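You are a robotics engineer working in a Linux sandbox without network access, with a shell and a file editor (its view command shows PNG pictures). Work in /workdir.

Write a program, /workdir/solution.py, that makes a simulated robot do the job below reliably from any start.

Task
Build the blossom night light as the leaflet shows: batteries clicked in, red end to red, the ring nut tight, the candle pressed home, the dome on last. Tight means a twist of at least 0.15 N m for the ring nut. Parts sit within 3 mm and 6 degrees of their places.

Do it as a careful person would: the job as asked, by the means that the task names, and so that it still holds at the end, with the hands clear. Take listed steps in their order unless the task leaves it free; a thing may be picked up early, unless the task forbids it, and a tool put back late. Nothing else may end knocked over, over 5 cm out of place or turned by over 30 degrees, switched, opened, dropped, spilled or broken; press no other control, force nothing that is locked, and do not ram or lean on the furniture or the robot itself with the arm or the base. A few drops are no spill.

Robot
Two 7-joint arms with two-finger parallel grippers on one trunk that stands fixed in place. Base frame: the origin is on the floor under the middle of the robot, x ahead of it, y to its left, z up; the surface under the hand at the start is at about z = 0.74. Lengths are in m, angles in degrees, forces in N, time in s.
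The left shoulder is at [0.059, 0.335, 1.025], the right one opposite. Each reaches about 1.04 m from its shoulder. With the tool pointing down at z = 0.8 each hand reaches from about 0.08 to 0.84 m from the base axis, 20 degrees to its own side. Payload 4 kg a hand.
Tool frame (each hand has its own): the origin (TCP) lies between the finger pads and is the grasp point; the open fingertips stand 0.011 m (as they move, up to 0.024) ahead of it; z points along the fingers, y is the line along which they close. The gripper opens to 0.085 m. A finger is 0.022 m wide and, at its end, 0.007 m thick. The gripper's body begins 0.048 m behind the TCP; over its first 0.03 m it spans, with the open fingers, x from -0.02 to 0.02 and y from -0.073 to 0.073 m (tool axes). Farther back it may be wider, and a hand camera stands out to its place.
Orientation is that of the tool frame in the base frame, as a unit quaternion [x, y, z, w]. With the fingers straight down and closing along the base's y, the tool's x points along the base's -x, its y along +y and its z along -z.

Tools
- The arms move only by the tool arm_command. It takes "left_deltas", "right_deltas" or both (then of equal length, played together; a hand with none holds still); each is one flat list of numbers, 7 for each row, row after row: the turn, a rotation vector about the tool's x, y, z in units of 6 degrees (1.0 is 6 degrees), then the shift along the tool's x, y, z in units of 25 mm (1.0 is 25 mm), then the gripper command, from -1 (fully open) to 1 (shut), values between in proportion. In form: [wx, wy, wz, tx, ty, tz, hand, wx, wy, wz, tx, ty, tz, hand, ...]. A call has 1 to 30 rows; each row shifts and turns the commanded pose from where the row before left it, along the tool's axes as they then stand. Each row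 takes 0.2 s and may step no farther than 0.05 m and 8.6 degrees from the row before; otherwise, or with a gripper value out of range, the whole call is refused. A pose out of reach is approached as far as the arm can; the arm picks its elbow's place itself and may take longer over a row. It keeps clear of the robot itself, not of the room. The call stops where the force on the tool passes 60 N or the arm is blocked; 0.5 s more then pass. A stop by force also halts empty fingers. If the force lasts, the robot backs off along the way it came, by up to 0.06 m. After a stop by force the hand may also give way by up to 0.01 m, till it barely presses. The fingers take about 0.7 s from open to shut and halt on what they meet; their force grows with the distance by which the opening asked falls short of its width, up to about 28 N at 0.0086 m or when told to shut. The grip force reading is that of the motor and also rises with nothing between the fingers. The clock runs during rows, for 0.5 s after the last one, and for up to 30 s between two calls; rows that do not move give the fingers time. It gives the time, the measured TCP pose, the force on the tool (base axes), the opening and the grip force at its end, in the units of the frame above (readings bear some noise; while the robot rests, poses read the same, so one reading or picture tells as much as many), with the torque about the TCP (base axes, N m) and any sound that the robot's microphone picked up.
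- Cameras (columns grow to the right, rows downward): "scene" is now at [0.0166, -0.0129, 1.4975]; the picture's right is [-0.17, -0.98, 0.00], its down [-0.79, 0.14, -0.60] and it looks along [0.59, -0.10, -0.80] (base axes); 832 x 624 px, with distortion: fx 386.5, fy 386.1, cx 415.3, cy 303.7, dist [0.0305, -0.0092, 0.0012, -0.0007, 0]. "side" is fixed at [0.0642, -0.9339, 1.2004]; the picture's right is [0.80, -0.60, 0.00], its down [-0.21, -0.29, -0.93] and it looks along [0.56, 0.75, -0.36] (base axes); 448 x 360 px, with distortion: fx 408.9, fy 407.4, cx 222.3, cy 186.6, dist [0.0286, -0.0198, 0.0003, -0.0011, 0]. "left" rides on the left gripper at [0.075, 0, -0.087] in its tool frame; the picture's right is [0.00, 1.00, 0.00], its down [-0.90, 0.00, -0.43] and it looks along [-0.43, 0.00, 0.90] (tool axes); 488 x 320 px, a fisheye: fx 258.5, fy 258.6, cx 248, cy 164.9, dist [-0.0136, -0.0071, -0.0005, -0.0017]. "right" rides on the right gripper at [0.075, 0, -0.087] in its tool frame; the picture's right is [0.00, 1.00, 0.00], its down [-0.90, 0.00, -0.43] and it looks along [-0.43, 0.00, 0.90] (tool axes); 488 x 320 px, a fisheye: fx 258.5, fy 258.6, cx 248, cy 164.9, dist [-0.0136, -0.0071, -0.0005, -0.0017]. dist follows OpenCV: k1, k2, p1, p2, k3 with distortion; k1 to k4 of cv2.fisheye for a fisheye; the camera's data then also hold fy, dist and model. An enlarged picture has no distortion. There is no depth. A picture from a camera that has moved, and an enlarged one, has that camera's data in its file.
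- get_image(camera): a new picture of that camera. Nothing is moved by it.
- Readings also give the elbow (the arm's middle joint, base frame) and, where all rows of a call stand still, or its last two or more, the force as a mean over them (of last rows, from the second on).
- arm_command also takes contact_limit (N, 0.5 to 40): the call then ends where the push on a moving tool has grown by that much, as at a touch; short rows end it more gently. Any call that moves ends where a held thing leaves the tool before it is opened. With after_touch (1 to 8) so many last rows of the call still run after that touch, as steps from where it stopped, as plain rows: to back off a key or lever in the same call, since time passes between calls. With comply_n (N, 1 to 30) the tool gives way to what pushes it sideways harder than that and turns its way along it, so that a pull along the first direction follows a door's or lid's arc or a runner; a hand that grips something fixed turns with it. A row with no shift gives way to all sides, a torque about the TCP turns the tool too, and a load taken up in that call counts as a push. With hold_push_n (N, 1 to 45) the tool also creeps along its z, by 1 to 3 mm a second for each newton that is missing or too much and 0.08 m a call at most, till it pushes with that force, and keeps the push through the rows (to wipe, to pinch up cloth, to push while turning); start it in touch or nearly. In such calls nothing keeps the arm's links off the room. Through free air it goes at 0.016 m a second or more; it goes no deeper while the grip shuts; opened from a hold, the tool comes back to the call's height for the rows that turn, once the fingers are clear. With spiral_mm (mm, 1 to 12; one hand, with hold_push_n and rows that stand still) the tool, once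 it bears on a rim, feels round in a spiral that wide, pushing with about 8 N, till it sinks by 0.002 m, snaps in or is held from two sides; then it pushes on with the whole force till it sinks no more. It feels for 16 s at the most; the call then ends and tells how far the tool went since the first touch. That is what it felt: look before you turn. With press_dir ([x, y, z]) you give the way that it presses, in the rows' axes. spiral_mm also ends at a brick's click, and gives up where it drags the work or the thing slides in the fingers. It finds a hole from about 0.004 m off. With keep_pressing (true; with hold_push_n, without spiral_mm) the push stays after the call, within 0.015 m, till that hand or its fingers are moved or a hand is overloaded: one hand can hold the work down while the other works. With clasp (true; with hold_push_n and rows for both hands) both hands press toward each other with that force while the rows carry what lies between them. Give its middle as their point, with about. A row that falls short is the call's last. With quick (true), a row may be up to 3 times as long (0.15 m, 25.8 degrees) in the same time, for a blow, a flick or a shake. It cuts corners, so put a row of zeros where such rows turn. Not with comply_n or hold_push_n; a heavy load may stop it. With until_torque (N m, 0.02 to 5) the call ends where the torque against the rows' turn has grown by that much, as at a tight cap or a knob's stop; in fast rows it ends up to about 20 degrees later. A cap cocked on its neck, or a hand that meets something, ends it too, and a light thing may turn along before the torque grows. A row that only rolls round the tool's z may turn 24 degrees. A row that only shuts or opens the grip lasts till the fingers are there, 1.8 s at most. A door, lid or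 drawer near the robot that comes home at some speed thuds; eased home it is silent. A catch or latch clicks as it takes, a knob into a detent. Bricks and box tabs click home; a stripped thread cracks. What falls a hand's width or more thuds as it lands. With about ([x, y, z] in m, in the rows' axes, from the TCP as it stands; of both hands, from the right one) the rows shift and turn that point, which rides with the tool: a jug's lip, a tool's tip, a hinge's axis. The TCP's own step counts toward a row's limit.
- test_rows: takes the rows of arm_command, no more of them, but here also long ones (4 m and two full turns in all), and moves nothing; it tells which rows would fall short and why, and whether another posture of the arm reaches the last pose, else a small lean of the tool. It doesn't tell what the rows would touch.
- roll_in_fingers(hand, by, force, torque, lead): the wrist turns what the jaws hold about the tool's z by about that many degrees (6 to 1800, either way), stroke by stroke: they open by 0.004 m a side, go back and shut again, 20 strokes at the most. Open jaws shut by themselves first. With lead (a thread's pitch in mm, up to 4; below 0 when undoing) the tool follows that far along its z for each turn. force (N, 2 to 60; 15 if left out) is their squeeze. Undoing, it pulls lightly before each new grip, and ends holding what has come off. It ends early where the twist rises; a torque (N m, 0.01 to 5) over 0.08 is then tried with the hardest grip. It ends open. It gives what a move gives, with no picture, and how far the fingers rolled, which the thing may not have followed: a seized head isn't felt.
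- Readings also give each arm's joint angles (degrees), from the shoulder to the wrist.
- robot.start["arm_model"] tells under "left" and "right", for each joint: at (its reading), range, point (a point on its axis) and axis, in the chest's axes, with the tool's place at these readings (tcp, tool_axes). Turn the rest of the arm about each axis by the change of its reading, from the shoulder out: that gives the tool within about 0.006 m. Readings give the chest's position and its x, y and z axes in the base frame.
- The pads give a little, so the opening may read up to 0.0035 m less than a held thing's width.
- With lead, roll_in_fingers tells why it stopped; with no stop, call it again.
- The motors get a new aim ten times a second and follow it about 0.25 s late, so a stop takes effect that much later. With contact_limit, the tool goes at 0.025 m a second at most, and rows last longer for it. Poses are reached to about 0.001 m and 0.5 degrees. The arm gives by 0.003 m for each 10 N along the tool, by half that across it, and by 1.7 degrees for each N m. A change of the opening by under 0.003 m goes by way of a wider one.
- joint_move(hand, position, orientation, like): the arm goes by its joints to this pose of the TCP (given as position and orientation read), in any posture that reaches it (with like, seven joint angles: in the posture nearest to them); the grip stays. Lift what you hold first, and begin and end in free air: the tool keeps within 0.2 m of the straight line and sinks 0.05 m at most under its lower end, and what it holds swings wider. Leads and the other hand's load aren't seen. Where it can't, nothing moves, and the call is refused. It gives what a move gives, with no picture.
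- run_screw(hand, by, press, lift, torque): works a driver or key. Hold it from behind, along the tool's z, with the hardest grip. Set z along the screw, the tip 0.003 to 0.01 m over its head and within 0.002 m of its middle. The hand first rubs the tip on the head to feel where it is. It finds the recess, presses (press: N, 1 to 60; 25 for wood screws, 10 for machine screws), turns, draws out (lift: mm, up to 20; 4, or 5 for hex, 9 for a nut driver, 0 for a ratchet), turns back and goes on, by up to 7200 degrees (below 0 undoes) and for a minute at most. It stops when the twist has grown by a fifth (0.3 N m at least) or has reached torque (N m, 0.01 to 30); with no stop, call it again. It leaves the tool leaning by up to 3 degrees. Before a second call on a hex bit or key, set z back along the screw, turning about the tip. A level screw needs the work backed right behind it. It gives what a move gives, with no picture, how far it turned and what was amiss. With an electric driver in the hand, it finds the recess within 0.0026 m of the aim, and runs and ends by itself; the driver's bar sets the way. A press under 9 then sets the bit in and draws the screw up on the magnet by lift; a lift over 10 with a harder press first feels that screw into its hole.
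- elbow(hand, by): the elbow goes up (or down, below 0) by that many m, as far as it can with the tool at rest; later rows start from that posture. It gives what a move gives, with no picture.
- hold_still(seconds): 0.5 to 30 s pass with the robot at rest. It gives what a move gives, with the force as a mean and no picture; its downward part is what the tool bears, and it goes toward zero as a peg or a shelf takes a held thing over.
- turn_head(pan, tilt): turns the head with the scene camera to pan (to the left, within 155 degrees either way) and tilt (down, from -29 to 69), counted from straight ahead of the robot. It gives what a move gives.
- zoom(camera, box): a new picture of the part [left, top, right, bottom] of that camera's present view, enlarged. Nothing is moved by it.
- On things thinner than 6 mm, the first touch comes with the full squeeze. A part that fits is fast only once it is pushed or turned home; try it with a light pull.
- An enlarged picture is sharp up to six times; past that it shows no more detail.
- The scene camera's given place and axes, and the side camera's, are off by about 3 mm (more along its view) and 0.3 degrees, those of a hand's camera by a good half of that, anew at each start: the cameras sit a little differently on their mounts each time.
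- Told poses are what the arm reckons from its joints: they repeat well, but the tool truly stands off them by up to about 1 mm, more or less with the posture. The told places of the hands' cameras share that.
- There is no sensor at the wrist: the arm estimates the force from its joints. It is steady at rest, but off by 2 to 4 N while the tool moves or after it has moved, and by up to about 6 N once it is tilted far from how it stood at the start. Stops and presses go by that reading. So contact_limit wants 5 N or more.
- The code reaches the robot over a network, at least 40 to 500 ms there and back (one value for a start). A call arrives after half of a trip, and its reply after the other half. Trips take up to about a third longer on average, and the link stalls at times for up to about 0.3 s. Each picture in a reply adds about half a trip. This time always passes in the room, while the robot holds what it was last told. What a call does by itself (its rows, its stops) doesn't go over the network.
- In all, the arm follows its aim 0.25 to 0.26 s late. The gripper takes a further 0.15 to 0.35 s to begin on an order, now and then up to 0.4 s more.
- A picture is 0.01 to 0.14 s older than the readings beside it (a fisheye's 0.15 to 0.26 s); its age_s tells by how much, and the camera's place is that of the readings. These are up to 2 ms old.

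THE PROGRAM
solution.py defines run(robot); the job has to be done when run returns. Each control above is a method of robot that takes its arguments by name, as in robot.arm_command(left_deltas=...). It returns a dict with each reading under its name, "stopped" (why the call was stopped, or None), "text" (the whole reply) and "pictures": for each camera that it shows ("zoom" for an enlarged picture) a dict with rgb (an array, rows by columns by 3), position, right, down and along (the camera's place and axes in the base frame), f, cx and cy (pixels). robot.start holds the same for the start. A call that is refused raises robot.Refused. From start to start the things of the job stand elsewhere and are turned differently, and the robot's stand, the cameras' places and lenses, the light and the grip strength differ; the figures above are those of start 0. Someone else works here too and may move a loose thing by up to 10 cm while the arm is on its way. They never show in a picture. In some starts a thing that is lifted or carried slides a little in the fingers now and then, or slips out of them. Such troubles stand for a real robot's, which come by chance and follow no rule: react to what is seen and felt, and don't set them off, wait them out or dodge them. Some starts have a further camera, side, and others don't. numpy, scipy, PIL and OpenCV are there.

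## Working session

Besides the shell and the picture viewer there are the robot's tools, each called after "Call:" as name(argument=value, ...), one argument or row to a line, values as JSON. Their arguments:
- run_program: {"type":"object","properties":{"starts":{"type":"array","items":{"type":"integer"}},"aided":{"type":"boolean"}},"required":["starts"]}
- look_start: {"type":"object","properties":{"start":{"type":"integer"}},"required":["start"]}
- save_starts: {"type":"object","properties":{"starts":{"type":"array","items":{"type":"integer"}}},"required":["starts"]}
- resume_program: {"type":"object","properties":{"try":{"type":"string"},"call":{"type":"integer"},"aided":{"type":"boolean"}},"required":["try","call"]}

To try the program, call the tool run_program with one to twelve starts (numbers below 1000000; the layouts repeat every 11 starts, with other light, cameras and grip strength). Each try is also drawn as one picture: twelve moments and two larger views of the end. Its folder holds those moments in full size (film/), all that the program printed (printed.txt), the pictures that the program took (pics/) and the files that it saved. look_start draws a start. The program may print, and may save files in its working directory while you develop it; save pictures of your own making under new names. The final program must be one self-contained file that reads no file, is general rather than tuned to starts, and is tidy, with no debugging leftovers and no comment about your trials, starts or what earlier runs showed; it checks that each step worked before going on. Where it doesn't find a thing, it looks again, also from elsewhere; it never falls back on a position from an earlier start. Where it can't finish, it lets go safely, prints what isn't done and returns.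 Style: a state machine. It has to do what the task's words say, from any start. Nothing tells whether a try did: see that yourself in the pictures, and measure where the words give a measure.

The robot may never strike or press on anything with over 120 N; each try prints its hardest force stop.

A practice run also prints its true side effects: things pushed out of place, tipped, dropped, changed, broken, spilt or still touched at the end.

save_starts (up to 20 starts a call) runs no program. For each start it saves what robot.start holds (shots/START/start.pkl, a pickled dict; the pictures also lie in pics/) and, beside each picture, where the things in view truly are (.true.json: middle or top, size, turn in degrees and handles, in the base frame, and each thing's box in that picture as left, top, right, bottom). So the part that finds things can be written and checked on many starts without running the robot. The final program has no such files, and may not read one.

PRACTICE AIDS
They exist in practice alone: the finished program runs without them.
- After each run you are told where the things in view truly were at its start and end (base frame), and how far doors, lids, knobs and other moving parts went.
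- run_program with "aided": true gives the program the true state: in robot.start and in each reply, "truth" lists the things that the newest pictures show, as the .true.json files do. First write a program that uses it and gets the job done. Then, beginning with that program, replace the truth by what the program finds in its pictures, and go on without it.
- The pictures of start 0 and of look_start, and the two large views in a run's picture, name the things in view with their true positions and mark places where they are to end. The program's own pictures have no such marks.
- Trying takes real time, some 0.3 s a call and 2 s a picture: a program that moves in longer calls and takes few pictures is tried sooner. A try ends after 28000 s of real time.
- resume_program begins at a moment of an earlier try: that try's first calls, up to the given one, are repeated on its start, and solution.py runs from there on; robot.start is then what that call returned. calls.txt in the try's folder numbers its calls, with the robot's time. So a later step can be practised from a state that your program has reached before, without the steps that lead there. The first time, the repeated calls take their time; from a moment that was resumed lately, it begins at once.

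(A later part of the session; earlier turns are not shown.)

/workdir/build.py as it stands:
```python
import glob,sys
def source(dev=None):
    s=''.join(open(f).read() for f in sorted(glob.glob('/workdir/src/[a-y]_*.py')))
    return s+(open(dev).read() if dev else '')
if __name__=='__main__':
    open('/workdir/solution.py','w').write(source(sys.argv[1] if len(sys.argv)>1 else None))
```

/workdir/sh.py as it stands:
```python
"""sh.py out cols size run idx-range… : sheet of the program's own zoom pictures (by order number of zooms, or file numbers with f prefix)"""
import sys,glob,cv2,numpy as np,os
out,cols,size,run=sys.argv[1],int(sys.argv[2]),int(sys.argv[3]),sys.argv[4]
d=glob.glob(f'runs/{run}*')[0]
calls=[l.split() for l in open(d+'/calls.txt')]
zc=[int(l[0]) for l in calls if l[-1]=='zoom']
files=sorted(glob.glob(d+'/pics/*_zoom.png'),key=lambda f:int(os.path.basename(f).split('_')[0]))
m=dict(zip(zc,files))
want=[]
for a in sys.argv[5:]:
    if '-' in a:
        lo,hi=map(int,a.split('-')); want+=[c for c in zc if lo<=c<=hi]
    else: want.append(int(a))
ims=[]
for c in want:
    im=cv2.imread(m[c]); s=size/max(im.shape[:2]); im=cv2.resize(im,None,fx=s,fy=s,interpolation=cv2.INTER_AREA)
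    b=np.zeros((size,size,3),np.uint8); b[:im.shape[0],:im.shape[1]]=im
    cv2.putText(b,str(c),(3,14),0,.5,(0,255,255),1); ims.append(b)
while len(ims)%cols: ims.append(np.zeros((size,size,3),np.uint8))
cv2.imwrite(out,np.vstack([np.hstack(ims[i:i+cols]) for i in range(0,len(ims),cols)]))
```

Call:
run_program(
  starts=[22,23,26,27,29,31],
  aided=true,
)

```text
start 22: the program ran to its end; ended at 789 s after 480 calls; force stops 0; side effects: none; picture: runs/035_start22/film.png
truly, at the start (base frame, m): lamp base middle [0.643, -0.197, 0.772], turned -91.0 degrees; deck middle [0.467, -0.4, 0.751], turned 83.0 degrees; leaf pick middle [0.363, 0.161, 0.762], turned -103.0 degrees; blossom pick middle [0.628, 0.257, 0.766], turned 108.0 degrees; leaf pick middle [0.776, 0.053, 0.762], turned -121.0 degrees; blossom pick middle [0.717, 0.017, 0.751], turned -122.0 degrees; leaf pick middle [0.466, -0.228, 0.762], turned 78.0 degrees; blossom pick middle [0.476, -0.149, 0.766], turned -148.0 degrees; leaf pick middle [0.664, 0.086, 0.77], turned -91.0 degrees; blossom pick middle [0.48, 0.257, 0.766], turned 114.0 degrees; dome middle [0.655, -0.491, 0.817], turned -95.0 degrees; battery middle [0.45, -0.065, 0.747], turned -19.0 degrees; battery middle [0.388, 0.077, 0.747], turned -126.0 degrees; ring nut middle [0.729, 0.112, 0.745], turned 120.0 degrees; electric candle middle [0.517, 0.121, 0.791], turned 89.0 degrees; cell rest middle [0.516, 0.031, 0.75], turned -91.0 degrees
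truly, at the end (base frame, m): lamp base middle [0.647, -0.195, 0.772], turned -118.0 degrees; deck middle [0.648, -0.195, 0.781], turned -117.0 degrees; leaf pick middle [0.694, -0.093, 0.749], turned 8.0 degrees; blossom pick middle [0.628, 0.257, 0.766], turned 108.0 degrees; leaf pick middle [0.672, -0.146, 0.792], turned -160.0 degrees; blossom pick middle [0.717, 0.017, 0.751], turned -122.0 degrees; leaf pick middle [0.707, -0.076, 0.749], turned -113.0 degrees; blossom pick middle [0.476, -0.149, 0.766], turned -148.0 degrees; leaf pick middle [0.6, -0.17, 0.792], turned -93.0 degrees; blossom pick middle [0.48, 0.257, 0.766], turned 114.0 degrees; dome middle [0.655, -0.491, 0.817], turned -95.0 degrees; battery middle [0.45, -0.065, 0.747], turned -19.0 degrees; battery middle [0.388, 0.077, 0.747], turned -126.0 degrees; ring nut middle [0.647, -0.195, 0.797], turned -27.0 degrees; electric candle middle [0.647, -0.195, 0.836], turned 58.0 degrees; teal t-shirt middle [0.693, -0.721, 0.772], its own corners (two of the hem, then the upper outer ends) [[0.614, -0.725, 0.741], [0.686, -0.717, 0.741], [0.742, -0.819, 0.741], [0.638, -0.644, 0.741]], the middle of its top edge [0.777, -0.743, 0.745], 20% lying open
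While planting the leaves: the leaf left the fingers
While planting the leaves: the leaf left the fingers
While planting the leaves: forced nudge
While planting the leaves: forced nudge
While planting the leaves: the fingers did not close on the leaf
While planting the leaves: the fingers did not close on the leaf
While planting the leaves: the fingers did not close on the leaf
While planting the leaves: the fingers did not close on the leaf
While planting the leaves: the hand met something on its way down beside the leaf
While planting the leaves: the fingers did not close on the leaf
While planting the leaves: the fingers did not close on the leaf
While planting the leaves: the fingers did not close on the leaf
Not done: planting the leaves, planting the blossoms, checking the picks, setting the dome on.
robot time 789 calls 480 pics 200

start 23: the program ran to its end; ended at 956 s after 595 calls; force stops 0; side effects: none; picture: runs/035_start23/film.png
truly, at the start (base frame, m): lamp base middle [0.582, -0.044, 0.772], turned -88.0 degrees; deck middle [0.47, -0.293, 0.751], turned 163.0 degrees; leaf pick middle [0.773, 0.285, 0.762], turned 170.0 degrees; blossom pick middle [0.616, 0.1, 0.774], turned 43.0 degrees; leaf pick middle [0.719, 0.045, 0.762], turned -7.0 degrees; blossom pick middle [0.438, 0.367, 0.766], turned 118.0 degrees; leaf pick middle [0.723, -0.134, 0.762], turned 28.0 degrees; blossom pick middle [0.827, 0.226, 0.766], turned 166.0 degrees; leaf pick middle [0.684, 0.227, 0.77], turned -90.0 degrees; blossom pick middle [0.627, 0.4, 0.766], turned 102.0 degrees; dome middle [0.694, -0.363, 0.817], turned -84.0 degrees; battery middle [0.406, 0.07, 0.747], turned -144.0 degrees; battery middle [0.379, 0.283, 0.747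], turned -5.0 degrees; ring nut middle [0.515, 0.173, 0.751], turned -29.0 degrees; electric candle middle [0.515, 0.285, 0.791], turned 90.0 degrees; cell rest middle [0.515, 0.195, 0.75], turned -90.0 degrees
truly, at the end (base frame, m): lamp base middle [0.584, -0.043, 0.772], turned -102.0 degrees; deck middle [0.584, -0.043, 0.781], turned -102.0 degrees; leaf pick middle [0.595, 0.01, 0.792], turned 138.0 degrees; blossom pick middle [0.612, -0.085, 0.796], turned -1.0 degrees; leaf pick middle [0.638, -0.054, 0.792], turned -144.0 degrees; blossom pick middle [0.542, -0.07, 0.796], turned 63.0 degrees; leaf pick middle [0.531, -0.032, 0.792], turned 138.0 degrees; blossom pick middle [0.556, 0.0, 0.796], turned 86.0 degrees; leaf pick middle [0.573, -0.095, 0.792], turned 26.0 degrees; blossom pick middle [0.627, -0.016, 0.796], turned -131.0 degrees; dome middle [0.694, -0.363, 0.817], turned -84.0 degrees; battery middle [0.406, 0.07, 0.747], turned -144.0 degrees; battery middle [0.379, 0.283, 0.747], turned -5.0 degrees; ring nut middle [0.584, -0.043, 0.797], turned -58.0 degrees; electric candle middle [0.583, -0.043, 0.835], turned 75.0 degrees; teal t-shirt middle [0.693, -0.571, 0.772], its own corners (two of the hem, then the upper outer ends) [[0.614, -0.575, 0.741], [0.686, -0.567, 0.741], [0.742, -0.669, 0.741], [0.638, -0.494, 0.741]], the middle of its top edge [0.777, -0.593, 0.745], 20% lying open
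While setting the deck on the base: the hand met something on its way down to the deck
While setting the deck on the base: the deck left the fingers
While setting the deck on the base: the deck left the fingers
While planting the leaves: the leaf left the fingers
While planting the leaves: the leaf left the fingers
While planting the leaves: the hand met something on its way down beside the leaf
While planting the leaves: the hand met something on its way down to the leaf
While planting the leaves: forced nudge
While planting the leaves: forced nudge
While planting the leaves: the right arm did not get where it was sent (stopped in row 19 (right hand): the held thing left the tool; the commanded pose is now the measured one)
While planting the leaves: forced lay_down
While planting the blossoms: the pink left the fingers
The night light is built.
robot time 956 calls 595 pics 239

start 26: the program ran to its end; ended at 1099 s after 672 calls; force stops 0; side effects: none; picture: runs/035_start26/film.png
truly, at the start (base frame, m): lamp base middle [0.575, -0.2, 0.772], turned -90.0 degrees; deck middle [0.449, -0.403, 0.751], turned -171.0 degrees; leaf pick middle [0.779, 0.202, 0.762], turned 18.0 degrees; blossom pick middle [0.755, 0.121, 0.766], turned 43.0 degrees; leaf pick middle [0.616, 0.013, 0.77], turned -90.0 degrees; blossom pick middle [0.595, 0.229, 0.766], turned -61.0 degrees; leaf pick middle [0.437, -0.126, 0.762], turned 162.0 degrees; blossom pick middle [0.719, -0.157, 0.766], turned -148.0 degrees; leaf pick middle [0.702, -0.259, 0.762], turned 81.0 degrees; blossom pick middle [0.416, 0.169, 0.766], turned 49.0 degrees; dome middle [0.682, -0.454, 0.817], turned -98.0 degrees; battery middle [0.409, 0.026, 0.747], turned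 14.0 degrees; battery middle [0.847, 0.042, 0.747], turned 108.0 degrees; ring nut middle [0.375, -0.184, 0.745], turned 156.0 degrees; electric candle middle [0.536, 0.14, 0.791], turned 88.0 degrees; cell rest middle [0.533, 0.05, 0.75], turned -92.0 degrees
truly, at the end (base frame, m): lamp base middle [0.571, -0.207, 0.772], turned -107.0 degrees; deck middle [0.571, -0.207, 0.781], turned -107.0 degrees; leaf pick middle [0.519, -0.191, 0.792], turned -28.0 degrees; blossom pick middle [0.548, -0.162, 0.796], turned 12.0 degrees; leaf pick middle [0.555, -0.258, 0.792], turned 30.0 degrees; blossom pick middle [0.526, -0.231, 0.796], turned -110.0 degrees; leaf pick middle [0.623, -0.223, 0.792], turned 161.0 degrees; blossom pick middle [0.594, -0.252, 0.796], turned -88.0 degrees; leaf pick middle [0.587, -0.155, 0.792], turned 110.0 degrees; blossom pick middle [0.616, -0.184, 0.796], turned 106.0 degrees; dome middle [0.682, -0.454, 0.817], turned -98.0 degrees; battery middle [0.409, 0.026, 0.747], turned 14.0 degrees; battery middle [0.847, 0.042, 0.747], turned 108.0 degrees; ring nut middle [0.571, -0.207, 0.797], turned 94.0 degrees; electric candle middle [0.57, -0.209, 0.836], turned 72.0 degrees; teal t-shirt middle [0.693, -0.721, 0.772], its own corners (two of the hem, then the upper outer ends) [[0.614, -0.725, 0.741], [0.686, -0.717, 0.741], [0.742, -0.819, 0.741], [0.638, -0.644, 0.741]], the middle of its top edge [0.777, -0.743, 0.745], 20% lying open
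While setting the deck on the base: the fingers did not close on the deck
While planting the leaves: the leaf left the fingers
While planting the leaves: forced nudge
While planting the leaves: forced lay_down
While planting the leaves: forced nudge
While planting the leaves: forced nudge
While planting the blossoms: the yellow left the fingers
While planting the blossoms: the fingers did not close on the yellow
While planting the blossoms: the leaf left the fingers
The night light is built.
robot time 1099 calls 672 pics 255

start 27: the program ran to its end; ended at 1075 s after 583 calls; force stops 0; side effects: none; picture: runs/035_start27/film.png
truly, at the start (base frame, m): lamp base middle [0.581, -0.102, 0.772], turned -90.0 degrees; deck middle [0.472, -0.342, 0.751], turned 54.0 degrees; leaf pick middle [0.734, 0.158, 0.762], turned 48.0 degrees; blossom pick middle [0.554, 0.334, 0.766], turned 5.0 degrees; leaf pick middle [0.416, 0.073, 0.762], turned 28.0 degrees; blossom pick middle [0.783, 0.219, 0.766], turned 90.0 degrees; leaf pick middle [0.737, 0.008, 0.762], turned 94.0 degrees; blossom pick middle [0.727, -0.119, 0.766], turned -126.0 degrees; leaf pick middle [0.366, 0.337, 0.762], turned -16.0 degrees; blossom pick middle [0.639, 0.268, 0.751], turned 79.0 degrees; dome middle [0.692, -0.41, 0.817], turned -97.0 degrees; battery middle [0.842, 0.296, 0.747], turned -56.0 degrees; battery middle [0.414, 0.262, 0.747], turned -40.0 degrees; ring nut middle [0.423, 0.185, 0.745], turned -161.0 degrees; electric candle middle [0.515, 0.235, 0.791], turned 90.0 degrees; cell rest middle [0.515, 0.145, 0.75], turned -90.0 degrees
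truly, at the end (base frame, m): lamp base middle [0.588, -0.1, 0.772], turned -104.0 degrees; deck middle [0.589, -0.1, 0.781], turned -104.0 degrees; leaf pick middle [0.536, -0.087, 0.792], turned 36.0 degrees; blossom pick middle [0.562, -0.057, 0.796], turned 95.0 degrees; leaf pick middle [0.642, -0.112, 0.792], turned -27.0 degrees; blossom pick middle [0.546, -0.126, 0.796], turned -127.0 degrees; leaf pick middle [0.576, -0.152, 0.792], turned -18.0 degrees; blossom pick middle [0.615, -0.143, 0.796], turned -170.0 degrees; leaf pick middle [0.602, -0.047, 0.792], turned 114.0 degrees; blossom pick middle [0.633, -0.073, 0.796], turned -180.0 degrees; dome middle [0.692, -0.41, 0.817], turned -97.0 degrees; battery middle [0.842, 0.296, 0.747], turned -56.0 degrees; battery middle [0.414, 0.262, 0.747], turned -40.0 degrees; ring nut middle [0.588, -0.1, 0.797], turned -176.0 degrees; electric candle middle [0.589, -0.1, 0.835], turned 75.0 degrees; teal t-shirt middle [0.693, -0.621, 0.772], its own corners (two of the hem, then the upper outer ends) [[0.614, -0.625, 0.741], [0.686, -0.617, 0.741], [0.742, -0.719, 0.741], [0.638, -0.544, 0.741]], the middle of its top edge [0.777, -0.643, 0.745], 20% lying open
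While planting the leaves: the leaf left the fingers
While planting the leaves: the leaf left the fingers
While planting the leaves: forced nudge
While planting the leaves: forced nudge
While planting the leaves: the right hand could not rise
While planting the leaves: forced nudge
While planting the leaves: forced lay_down
While planting the blossoms: the fingers did not close on the pink
While planting the blossoms: the yellow left the fingers
The night light is built.
robot time 1075 calls 583 pics 216

start 29: the program ran to its end; ended at 1125 s after 541 calls; force stops 0; side effects: none; picture: runs/035_start29/film.png
truly, at the start (base frame, m): lamp base middle [0.576, -0.187, 0.772], turned -93.0 degrees; deck middle [0.487, -0.429, 0.751], turned 4.0 degrees; leaf pick middle [0.502, 0.204, 0.762], turned 139.0 degrees; blossom pick middle [0.716, -0.055, 0.766], turned -57.0 degrees; leaf pick middle [0.596, 0.261, 0.762], turned 29.0 degrees; blossom pick middle [0.727, -0.212, 0.766], turned -127.0 degrees; leaf pick middle [0.732, -0.346, 0.762], turned 82.0 degrees; blossom pick middle [0.421, 0.017, 0.766], turned -142.0 degrees; leaf pick middle [0.337, 0.148, 0.762], turned -162.0 degrees; blossom pick middle [0.678, 0.194, 0.766], turned 118.0 degrees; dome middle [0.693, -0.513, 0.817], turned -89.0 degrees; battery middle [0.852, 0.066, 0.747], turned -22.0 degrees; battery middle [0.794, 0.085, 0.747], turned -153.0 degrees; ring nut middle [0.403, -0.293, 0.745], turned -176.0 degrees; electric candle middle [0.515, 0.135, 0.791], turned 90.0 degrees; cell rest middle [0.515, 0.045, 0.75], turned -90.0 degrees
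truly, at the end (base frame, m): lamp base middle [0.579, -0.183, 0.772], turned -110.0 degrees; deck middle [0.58, -0.183, 0.781], turned -109.0 degrees; leaf pick middle [0.598, -0.131, 0.792], turned 118.0 degrees; blossom pick middle [0.716, -0.055, 0.766], turned -57.0 degrees; leaf pick middle [0.528, -0.165, 0.792], turned 56.0 degrees; blossom pick middle [0.727, -0.212, 0.766], turned -127.0 degrees; leaf pick middle [0.561, -0.234, 0.792], turned 73.0 degrees; blossom pick middle [0.421, 0.017, 0.766], turned -142.0 degrees; leaf pick middle [0.578, -0.078, 0.75], turned -121.0 degrees; blossom pick middle [0.678, 0.194, 0.766], turned 118.0 degrees; dome middle [0.693, -0.513, 0.817], turned -89.0 degrees; battery middle [0.852, 0.066, 0.747], turned -22.0 degrees; battery middle [0.794, 0.085, 0.747], turned -153.0 degrees; ring nut middle [0.579, -0.183, 0.797], turned 160.0 degrees; electric candle middle [0.578, -0.183, 0.835], turned 60.0 degrees; teal t-shirt middle [0.693, -0.72, 0.772], its own corners (two of the hem, then the upper outer ends) [[0.614, -0.725, 0.741], [0.686, -0.716, 0.741], [0.743, -0.819, 0.741], [0.639, -0.644, 0.741]], the middle of its top edge [0.777, -0.743, 0.745], 20% lying open
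While planting the leaves: the leaf left the fingers
While planting the leaves: forced nudge
While planting the leaves: the leaf left the fingers
While planting the leaves: forced nudge
While planting the leaves: forced nudge
While planting the leaves: forced lay_down
While planting the leaves: no hand can grip the leaf where it is
While planting the leaves: no hand can grip the leaf where it is
While planting the leaves: no hand can grip the leaf where it is
While planting the leaves: no hand can grip the leaf where it is
While planting the leaves: no hand can grip the leaf where it is
While planting the leaves: no hand can grip the leaf where it is
While planting the leaves: no hand can grip the leaf where it is
While planting the leaves: no hand can grip the leaf where it is
While planting the leaves: no hand can grip the leaf where it is
Not done: planting the leaves, planting the blossoms, checking the picks, setting the dome on.
robot time 1125 calls 541 pics 222

start 31: the program ran to its end; ended at 876 s after 544 calls; force stops 0; side effects: none; picture: runs/035_start31/film.png
truly, at the start (base frame, m): lamp base middle [0.695, -0.136, 0.772], turned -3.0 degrees; deck middle [0.45, -0.207, 0.751], turned 81.0 degrees; leaf pick middle [0.828, 0.128, 0.762], turned -76.0 degrees; blossom pick middle [0.923, 0.203, 0.766], turned 140.0 degrees; leaf pick middle [0.693, 0.289, 0.762], turned -115.0 degrees; blossom pick middle [0.594, 0.331, 0.766], turned 103.0 degrees; leaf pick middle [0.433, 0.192, 0.762], turned 150.0 degrees; blossom pick middle [0.44, 0.087, 0.766], turned 96.0 degrees; leaf pick middle [0.785, 0.192, 0.762], turned 116.0 degrees; blossom pick middle [0.461, -0.062, 0.766], turned -83.0 degrees; dome middle [0.65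, -0.461, 0.817], turned 0.0 degrees; battery middle [0.578, 0.09, 0.753], turned -163.0 degrees; battery middle [0.607, 0.252, 0.747], turned -116.0 degrees; ring nut middle [0.556, -0.079, 0.745], turned -162.0 degrees; electric candle middle [0.584, 0.184, 0.791], turned 84.0 degrees; cell rest middle [0.575, 0.094, 0.75], turned -96.0 degrees
truly, at the end (base frame, m): lamp base middle [0.698, -0.131, 0.772], turned -18.0 degrees; deck middle [0.699, -0.131, 0.781], turned -18.0 degrees; leaf pick middle [0.75, -0.149, 0.792], turned 123.0 degrees; blossom pick middle [0.743, -0.109, 0.796], turned 79.0 degrees; leaf pick middle [0.648, -0.115, 0.792], turned 132.0 degrees; blossom pick middle [0.676, -0.085, 0.796], turned -2.0 degrees; leaf pick middle [0.682, -0.183, 0.792], turned -117.0 degrees; blossom pick middle [0.653, -0.154, 0.796], turned -179.0 degrees; leaf pick middle [0.716, -0.08, 0.792], turned 123.0 degrees; blossom pick middle [0.721, -0.177, 0.796], turned -71.0 degrees; dome middle [0.65, -0.461, 0.817], turned 0.0 degrees; battery middle [0.578, 0.09, 0.753], turned -163.0 degrees; battery middle [0.607, 0.252, 0.747], turned -116.0 degrees; ring nut middle [0.698, -0.131, 0.797], turned 172.0 degrees; electric candle middle [0.697, -0.132, 0.835], turned 69.0 degrees; teal t-shirt middle [0.743, -0.671, 0.772], its own corners (two of the hem, then the upper outer ends) [[0.664, -0.675, 0.741], [0.736, -0.667, 0.741], [0.792, -0.769, 0.741], [0.688, -0.594, 0.741]], the middle of its top edge [0.827, -0.693, 0.745], 20% lying open
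While planting the leaves: the leaf left the fingers
While planting the leaves: the leaf left the fingers
While planting the leaves: the leaf left the fingers
While planting the leaves: forced nudge
While planting the leaves: forced lay_down
While planting the leaves: forced nudge
While planting the leaves: forced nudge
While planting the blossoms: the yellow left the fingers
The night light is built.
robot time 876 calls 544 pics 212
```

```bash
cd /workdir && python3 build.py; for r in 22 29; do echo "#### $r"; n=$(grep -n "INJECT" runs/035_start$r/log.txt | head -1 | cut -d: -f1); tail -n +$n runs/035_start$r/log.txt | grep -e 'INJECT' -e '!!!' -e '^plan' -e 'NO PLAN' -e '^measure' -e 'nudged' -e '^   leaf.* t[3-9][0-9]\.' -e 'cont8' | cut -c1-150 | head -${N:-62}; done
```

```text
#### 22
INJECT leaf row 14 of 16
!!! Hitch('the leaf left the fingers')
   leaf [705.0 -79.9 750.8] y-67.5 t75.1 h-14 ERR [-2.0 1.1 1.8] true y-113 t74 s0.77 
plan leaf [363 161 740] t0 right c0.5 w29 take f90 l0 -> lamp ('pick', 2) f48 l0 0s
measure 0s leaf [364.9 161.2 762.0] y17.3 t0.4 h-71 ERR [1.9 0.2 0.0] true y-103 t0
plan leaf [365 161 740] t0 right c0.7 w29 take f75 l0 -> lamp ('pick', 2) f42 l0 0s
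  #224 327s r2 [364.7 161.2 793.3] f75 l1 op43.2 F[0 -1 0] j7 37,58,-10/0 cont8 
INJECT leaf row 15 of 15
!!! Hitch('the leaf left the fingers')
   leaf [704.9 -80.0 750.8] y-66.9 t75.0 h-14 ERR [-2.1 1.0 1.8] true y-113 t74 s0.78 
   leaf [687.7 -148.7 788.3] y50.5 t73.4 h-36 ERR [-0.3 0.3 -0.7] true y-164 t74 s0.74 
measure 1s leaf [689.6 -149.6 788.6] y53.8 t76.1 h-33 ERR [1.6 -0.6 -0.4] true y-164 t74
INJECT nudge leaf [689.6 -149.6 788.6] y53.8 t76.1 h-33 ERR [1.6 -0.6 -0.4] true y-164 t74 from lamp [45.4 42.1 50.0]
  #244 366s r8 [664.1 -46.0 808.3] f15 l0 op0.0 F[2 -2 -1] j7 25,62,-10/-20 cont8 
nudged True [-37.3 139.1 0.0]
!!! Hitch('forced nudge')
   leaf [679.4 -82.2 748.4] y22.7 t74.0 h-58 ERR [0.4 0.8 -0.6] true y21 t74 s0.77 
   leaf [708.3 -76.6 750.7] y-15.0 t73.9 h-9 ERR [-1.7 0.4 1.7] true y-110 t74 s0.76 
plan leaf [666 87 748] t0 right c1.4 w29 take f165 l8 -> lamp ('pick', 3) f162 l8 1s
measure 0s leaf [665.8 86.5 770.0] y28.8 t0.2 h94 ERR [1.8 0.5 0.0] true y-91 t0
plan leaf [666 86 748] t0 right c1.2 w29 take f165 l8 -> lamp ('pick', 3) f162 l8 0s
  #262 394s r2 [664.4 86.4 801.0] f165 l8 op43.5 F[0 -1 -1] j7 32,73,120/121 cont8 
plan leaf [776 53 740] t0 left c3.4 w29 take f0 l16 -> lamp ('pick', 2) f-54 l16 0s
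measure 0s leaf [776.5 52.6 762.0] y-0.4 t0.6 h115 ERR [0.5 -0.4 0.0] true y-121 t0
plan leaf [777 52 740] t1 left c3.7 w29 take f-15 l16 -> lamp ('pick', 2) f-54 l16 0s
  #281 426s l2 [773.1 53.6 792.8] f-15 l17 op43.5 F[-2 1 -0] j7 37,70,14/-18 cont8 
measure 0s leaf [680.0 -82.8 748.4] y20.5 t74.4 h-57 ERR [1.0 0.2 -0.6] true y21 t74
INJECT nudge leaf [680.0 -82.8 748.4] y20.5 t74.4 h-57 ERR [1.0 0.2 -0.6] true y21 t74 from lamp [35.0 105.3 10.0]
  #310 477s l2 [670.7 -86.9 777.6] f19 l40 op0.0 F[-1 1 -2] j7 75,76,-25/-119 cont8 stopped in row 2 (left hand): the force on the tool changed by as 
nudged True [29.4 -17.0 0.0]
!!! Hitch('forced nudge')
   leaf [689.1 -87.1 748.4] y24.6 t74.5 h-63 ERR [1.1 0.9 -0.6] true y17 t74 s0.70 
plan leaf [689 -76 740] t0 right c0.9 w29 take f105 l0 -> lamp ('pick', 0) f90 l0 0s
measure 1s leaf [705.0 -77.7 762.0] y22.7 t4.8 h-25 ERR [-5.0 -0.7 13.0] true y-110 t74
plan leaf [703 -77 740] t5 right c2.1 w29 take f75 l5 -> lamp ('pick', 0) f78 l0 0s
  #327 504s r2 [707.4 -79.0 793.5] f75 l5 op42.9 F[2 -1 -1] j7 20,73,56/51 cont8 
!!! Hitch('the fingers did not close on the leaf')
   leaf [689.0 -87.0 748.4] y23.6 t74.7 h-64 ERR [1.0 1.0 -0.6] true y17 t74 s0.70 
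plan leaf [689 -76 740] t0 right c0.9 w29 take f105 l0 -> lamp ('pick', 0) f90 l0 0s
measure 0s leaf [705.5 -78.1 762.0] y22.6 t5.5 h-25 ERR [-4.5 -1.1 13.0] true y-110 t74
plan leaf [704 -77 740] t6 right c3.7 w29 take f120 l5 -> lamp ('pick', 1) f132 l8 0s
  #343 531s r2 [707.6 -78.2 792.7] f120 l5 op42.9 F[1 0 -1] j7 16,75,88/91 cont8 
!!! Hitch('the fingers did not close on the leaf')
   leaf [689.4 -87.0 748.4] y17.1 t74.0 h-64 ERR [1.4 1.0 -0.6] true y17 t74 s0.75 
plan leaf [689 -76 740] t0 right c1.0 w29 take f-75 l0 -> lamp ('pick', 0) f-90 l0 0s
measure 1s leaf [705.9 -84.5 762.0] y25.8 t3.3 h-2 ERR [-4.1 -7.5 13.0] true y-110 t74
plan leaf [705 -85 740] t3 right c3.4 w29 take f-105 l8 -> lamp ('pick', 0) f-102 l8 0s
  #366 561s r2 [707.7 -85.6 794.0] f-105 l8 op42.9 F[0 -1 -0] j7 32,71,-103/-128 cont8 
!!! Hitch('the fingers did not close on the leaf')
   leaf [689.9 -87.4 748.4] y27.2 t74.7 h-63 ERR [1.9 0.6 -0.6] true y17 t74 s0.69 
plan leaf [689 -76 740] t0 right c1.0 w29 take f-75 l0 -> lamp ('pick', 0) f-90 l0 0s
measure 1s leaf [706.1 -85.9 762.0] y26.5 t3.9 h12 ERR [-3.9 -8.9 13.0] true y-110 t74
plan leaf [705 -86 740] t4 right c3.6 w29 take f-60 l4 -> lamp ('pick', 1) f-48 l0 0s
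  #384 590s r2 [708.2 -85.8 794.2] f-60 l4 op43.5 F[1 0 -1] j7 28,74,-71/-85 cont8 
!!! Hitch('the fingers did not close on the leaf')
   leaf [689.1 -87.1 748.4] y24.8 t74.6 h-63 ERR [1.1 0.9 -0.6] true y17 t74 s0.70 
plan leaf [689 -76 740] t0 right c2.6 w29 take f-75 l16 -> lamp ('pick', 0) f-90 l16 1s
measure 1s leaf [690.9 -94.7 761.6] y104.0 t170.6 h-11 ERR [2.9 -6.7 12.6] true y17 t74
NO PLAN leaf [687.4 -94.1 783.3] 5s
NO PLAN leaf [687.4 -94.1 783.3] 7s
measure 1s leaf [697.9 -75.8 762.0] y25.4 t0.0 h0 ERR [-12.1 1.2 13.0] true y-110 t74
INJECT nudge leaf [697.9 -75.8 762.0] y25.4 t0.0 h0 ERR [-12.1 1.2 13.0] true y-110 t74 from lamp [48.6 119.1 28.0]
#### 29
INJECT leaf row 14 of 16
!!! Hitch('the leaf left the fingers')
   leaf [603.1 -134.6 788.4] y44.0 t74.2 h-41 ERR [0.1 0.4 -0.6] true y-171 t74 s0.79 
measure 0s leaf [602.8 -134.6 788.4] y46.5 t73.9 h-40 ERR [-0.2 0.4 -0.6] true y-171 t74
INJECT nudge leaf [602.8 -134.6 788.4] y46.5 t73.9 h-40 ERR [-0.2 0.4 -0.6] true y-171 t74 from lamp [26.7 44.1 50.0]
  #220 343s r8 [550.8 -42.1 807.6] f30 l0 op0.0 F[-1 0 1] j7 45,50,18/-18 cont8 
nudged True [-72.0 124.7 0.0]
!!! Hitch('forced nudge')
   leaf [606.3 -86.0 748.3] y74.6 t73.8 h-5 ERR [7.3 -2.0 -10.7] true y166 t73 s0.70 
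plan leaf [732 -345 740] t0 right c0.6 w29 take f30 l0 -> lamp ('pick', 2) f60 l0 0s
measure 0s leaf [732.2 -346.3 762.0] y82.1 t0.5 h166 ERR [0.2 -0.3 0.0] true y82 t0
plan leaf [732 -346 740] t0 right c0.7 w29 take f45 l0 -> lamp ('pick', 2) f72 l0 0s
  #238 374s r2 [732.1 -345.6 793.8] f45 l0 op42.9 F[-2 -0 -1] j7 -3,64,44/36 cont8 
INJECT leaf row 17 of 17
!!! Hitch('the leaf left the fingers')
   leaf [606.3 -86.0 748.3] y74.4 t73.8 h-4 ERR [7.3 -2.0 -10.7] true y166 t73 s0.71 
plan leaf [502 203 740] t0 right c0.5 w29 take f75 l0 -> lamp ('pick', 2) f54 l0 0s
measure 0s leaf [502.5 203.5 762.0] y19.2 t0.1 h-121 ERR [0.5 -0.5 0.0] true y139 t0
plan leaf [503 204 740] t0 right c0.6 w29 take f75 l0 -> lamp ('pick', 2) f54 l0 0s
  #258 411s r2 [502.5 203.3 793.3] f75 l0 op43.5 F[0 -0 -1] j7 40,73,12/17 cont8 
plan leaf [595 261 740] t0 left c0.7 w29 take f-60 l0 -> lamp ('pick', 3) f-48 l0 0s
measure 0s leaf [596.3 261.0 762.0] y29.6 t0.5 h160 ERR [0.3 -0.0 0.0] true y29 t0
plan leaf [596 261 740] t0 left c0.8 w29 take f-75 l0 -> lamp ('pick', 3) f-48 l0 0s
  #279 446s l2 [596.4 260.9 793.0] f-75 l0 op43.5 F[1 -2 1] j7 -3,48,55/47 cont8 
measure 0s leaf [597.8 -85.2 758.2] y76.2 t72.6 h-5 ERR [-1.2 -1.2 -0.8] true y168 t73
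INJECT nudge leaf [597.8 -85.2 758.2] y76.2 t72.6 h-5 ERR [-1.2 -1.2 -0.8] true y168 t73 from lamp [23.5 96.8 20.0]
  #301 503s l4 [607.1 -79.4 788.4] f33 l25 op0.0 F[-1 -1 3] j7 51,54,-83/-113 cont8 stopped in row 3 (left hand): the force on the tool changed by as 
nudged True [61.8 -16.6 0.0]
!!! Hitch('forced nudge')
   leaf [605.2 -89.0 748.4] y80.4 t74.0 h1 ERR [0.2 0.0 -0.6] true y-127 t73 s0.72 
NO PLAN leaf [584.1 -89.2 742.3] 3s
measure 0s leaf [603.9 -89.2 748.3] y90.2 t73.6 h3 ERR [-1.1 -0.2 -0.7] true y-127 t73
NO PLAN leaf [582.9 -90.2 742.1] 3s
measure 1s leaf [700.2 -108.7 762.0] y-173.4 t180.0 h7 ERR [-0.8 -0.7 0.0] true y-170 t180
INJECT nudge leaf [700.2 -108.7 762.0] y-173.4 t180.0 h7 ERR [-0.8 -0.7 0.0] true y-170 t180 from lamp [119.7 73.9 16.0]
  #323 546s r2 [702.5 -116.8 772.3] f30 l0 op0.0 F[1 -0 -2] j7 28,68,25/2 cont8 
nudged True [17.0 -29.4 0.0]
!!! Hitch('forced nudge')
   leaf [605.0 -88.9 748.4] y79.5 t74.1 h2 ERR [0.0 0.1 -0.6] true y-127 t73 s0.72 
NO PLAN leaf [583.9 -89.6 742.4] 3s
measure 0s leaf [603.8 -89.1 748.3] y90.4 t73.5 h3 ERR [-1.2 -0.1 -0.7] true y-127 t73
NO PLAN leaf [582.7 -90.2 742.1] 3s
plan leaf [716 -134 784] t180 left c15.2 w12 take f-90 l48 -> room  f0 l37 3s
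measure 0s leaf [716.1 -132.6 762.0] y-170.5 t180.0 h10 ERR [0.1 1.4 0.0] true y-170 t180
plan leaf [716 -133 784] t180 left c15.5 w12 take f-90 l48 -> room  f-0 l37 2s
  #347 601s l2 [715.2 -123.9 779.7] f-90 l48 op22.0 F[-2 -2 -0] j7 5,86,73/91 cont8 
plan leaf [411 -81 749] t74 left c12.6 w29 take f0 l32 -> lamp ('pick', 0) f162 l42 1s
measure 0s leaf [393.8 -77.9 750.7] y112.9 t73.8 h179 ERR [-1.2 -0.9 1.7] true y-91 t74
plan leaf [415 -78 745] t74 left c13.3 w29 take f-1 l32 -> lamp ('pick', 0) f162 l42 1s
  #362 629s l2 [366.6 -77.3 769.4] f-1 l32 op43.2 F[-1 -1 2] j7 93,50,-90/-140 cont8 
INJECT lay_down at lean 42.418701959169155 [-0.67 -0.00 -0.74]
!!! Hitch('forced lay_down')
   leaf [603.3 -88.6 750.7] y75.5 t73.5 h1 ERR [-1.7 0.4 1.7] true y-127 t73 s0.72 
   leaf [456.5 218.7 748.5] y-119.4 t75.5 h152 ERR [1.5 -1.3 -0.5] true y-116 t74 s0.71 
NO PLAN leaf [582.2 -89.0 744.4] 3s
measure 0s leaf [603.8 -88.8 748.3] y89.5 t73.7 h2 ERR [-1.2 0.2 -0.7] true y-127 t73
NO PLAN leaf [582.7 -89.7 742.1] 3s
plan leaf [475 209 743] t75 left c0.2 w29 take f-28 l0 -> room  f-0 l1 2s
measure 0s leaf [455.7 219.7 748.5] y-115.5 t75.1 h154 ERR [0.7 -0.3 -0.5] true y-116 t74
plan leaf [475 211 743] t75 left c1.1 w29 take f-26 l0 -> room  f-0 l1 2s
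  #396 710s l2 [438.1 228.0 765.3] f-26 l0 op43.2 F[-0 -1 0] j7 26,38,31/-28 cont8 
plan leaf [412 -80 743] t74 left c12.6 w29 take f0 l32 -> lamp ('pick', 0) f162 l42 2s
```

```bash
cd /workdir && r=29; n=$(grep -n "no hand can grip" runs/035_start$r/log.txt | head -1 | cut -d: -f1); tail -n +$((n-14)) runs/035_start$r/log.txt | grep -e '!!!' -e '^plan' -e '^measure' -e 'cont[68]' -e '^survey' -e '^   base' | cut -c1-160 | head -34; python3 sh.py v/a.png 4 380 035_start22 320-326 339-341 && python3 - <<'EOF'
import subprocess
L=[l.split() for l in open('/workdir/runs/035_start29/calls.txt')]
z=[l[0] for l in L if l[-1]=='zoom']
print(z[-30:])
EOF
```

```text
!!! Hitch('no hand can grip the leaf where it is')
survey 6s boards {'rack': ('[650.9 45.7 740.0]', 90.2), 'rest': ('[515.7 44.9 740.0]', 90.1), 'leaflet': ('[773.7 -196.9 740.0]', -0.7)} 
   base [580.6 -182.5 772.0] y-109.5 t0.0 h0 ERR [1.6 0.5 0.0] true y-110 t0 s1.00
measure 0s leaf [603.9 -89.1 748.3] y90.3 t73.5 h3 ERR [-1.1 -0.1 -0.7] true y-127 t73
!!! Hitch('no hand can grip the leaf where it is')
survey 6s boards {'rack': ('[651.0 45.7 740.0]', 90.2), 'rest': ('[515.5 44.9 740.0]', 90.0), 'leaflet': ('[773.6 -197.2 740.0]', -0.6)} 
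   base [580.7 -182.6 772.0] y-109.5 t0.0 h0 ERR [1.7 0.4 0.0] true y-110 t0 s1.00
measure 0s leaf [604.0 -89.1 748.3] y90.3 t73.5 h2 ERR [-1.0 -0.1 -0.7] true y-127 t73
!!! Hitch('no hand can grip the leaf where it is')
survey 5s boards {'rack': ('[650.9 45.7 740.0]', 90.2), 'rest': ('[515.7 44.8 740.0]', 90.1), 'leaflet': ('[773.6 -197.3 740.0]', -0.5)} 
   base [580.6 -182.5 772.0] y-109.4 t0.0 h0 ERR [1.6 0.5 0.0] true y-110 t0 s1.00
measure 0s leaf [604.0 -89.4 748.3] y90.6 t73.6 h3 ERR [-1.0 -0.4 -0.7] true y-127 t73
!!! Hitch('no hand can grip the leaf where it is')
survey 4s boards {'rack': ('[651.0 45.7 740.0]', 90.2), 'rest': ('[515.6 45.0 740.0]', 90.1), 'leaflet': ('[773.7 -197.0 740.0]', -0.7)} 
   base [580.7 -182.5 772.0] y-109.3 t0.0 h0 ERR [1.7 0.5 0.0] true y-110 t0 s1.00
measure 0s leaf [604.1 -89.4 748.3] y90.3 t73.6 h3 ERR [-0.9 -0.4 -0.7] true y-127 t73
!!! Hitch('no hand can grip the leaf where it is')
survey 5s boards {'rack': ('[650.9 45.7 740.0]', 90.2), 'rest': ('[515.6 45.0 740.0]', 90.1), 'leaflet': ('[773.8 -197.2 740.0]', -0.6)} 
   base [580.7 -182.5 772.0] y-109.5 t0.0 h0 ERR [1.7 0.5 0.0] true y-110 t0 s1.00
measure 0s leaf [604.2 -89.3 748.3] y90.3 t73.7 h3 ERR [-0.8 -0.3 -0.7] true y-127 t73
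!!! Hitch('no hand can grip the leaf where it is')
survey 5s boards {'rack': ('[650.9 45.7 740.0]', 90.2), 'rest': ('[515.4 45.0 740.0]', 90.1), 'leaflet': ('[773.6 -196.8 740.0]', -0.6)} 
   base [580.8 -182.6 772.0] y-109.5 t0.0 h0 ERR [1.8 0.4 0.0] true y-110 t0 s1.00
measure 0s leaf [604.0 -89.1 748.3] y90.0 t73.6 h3 ERR [-1.0 -0.1 -0.7] true y-127 t73
!!! Hitch('no hand can grip the leaf where it is')
survey 5s boards {'rack': ('[651.0 45.7 740.0]', 90.2), 'rest': ('[515.7 44.9 740.0]', 90.1), 'leaflet': ('[773.8 -197.0 740.0]', -0.7)} 
   base [580.7 -182.5 772.0] y-109.4 t0.0 h0 ERR [1.7 0.5 0.0] true y-110 t0 s1.00
measure 0s leaf [604.1 -89.3 748.3] y90.2 t73.6 h3 ERR [-0.9 -0.3 -0.7] true y-127 t73
!!! Hitch('no hand can grip the leaf where it is')
survey 4s boards {'rack': ('[650.8 45.7 740.0]', 90.2), 'rest': ('[515.6 45.0 740.0]', 90.2), 'leaflet': ('[773.7 -197.3 740.0]', -0.4)} 
   base [580.7 -182.6 772.0] y-109.5 t0.0 h0 ERR [1.7 0.4 0.0] true y-110 t0 s1.00
measure 0s leaf [604.0 -89.7 748.3] y90.0 t73.6 h3 ERR [-1.0 -0.7 -0.7] true y-127 t73
  #535 1111s l3 [639.5 -85.5 775.1] f-13 l25 op0.0 F[-1 -2 0] j7 32,59,14/-14 cont6 
  #536 1113s l2 [606.6 -78.5 775.5] f-12 l25 op0.0 F[0 -2 1] j7 33,55,16/-16 cont8 
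['484', '485', '486', '487', '489', '491', '494', '495', '496', '497', '498', '499', '502', '504', '508', '509', '510', '511', '512', '513', '516', '518', '522', '523', '524', '525', '526', '527', '530', '532']
```

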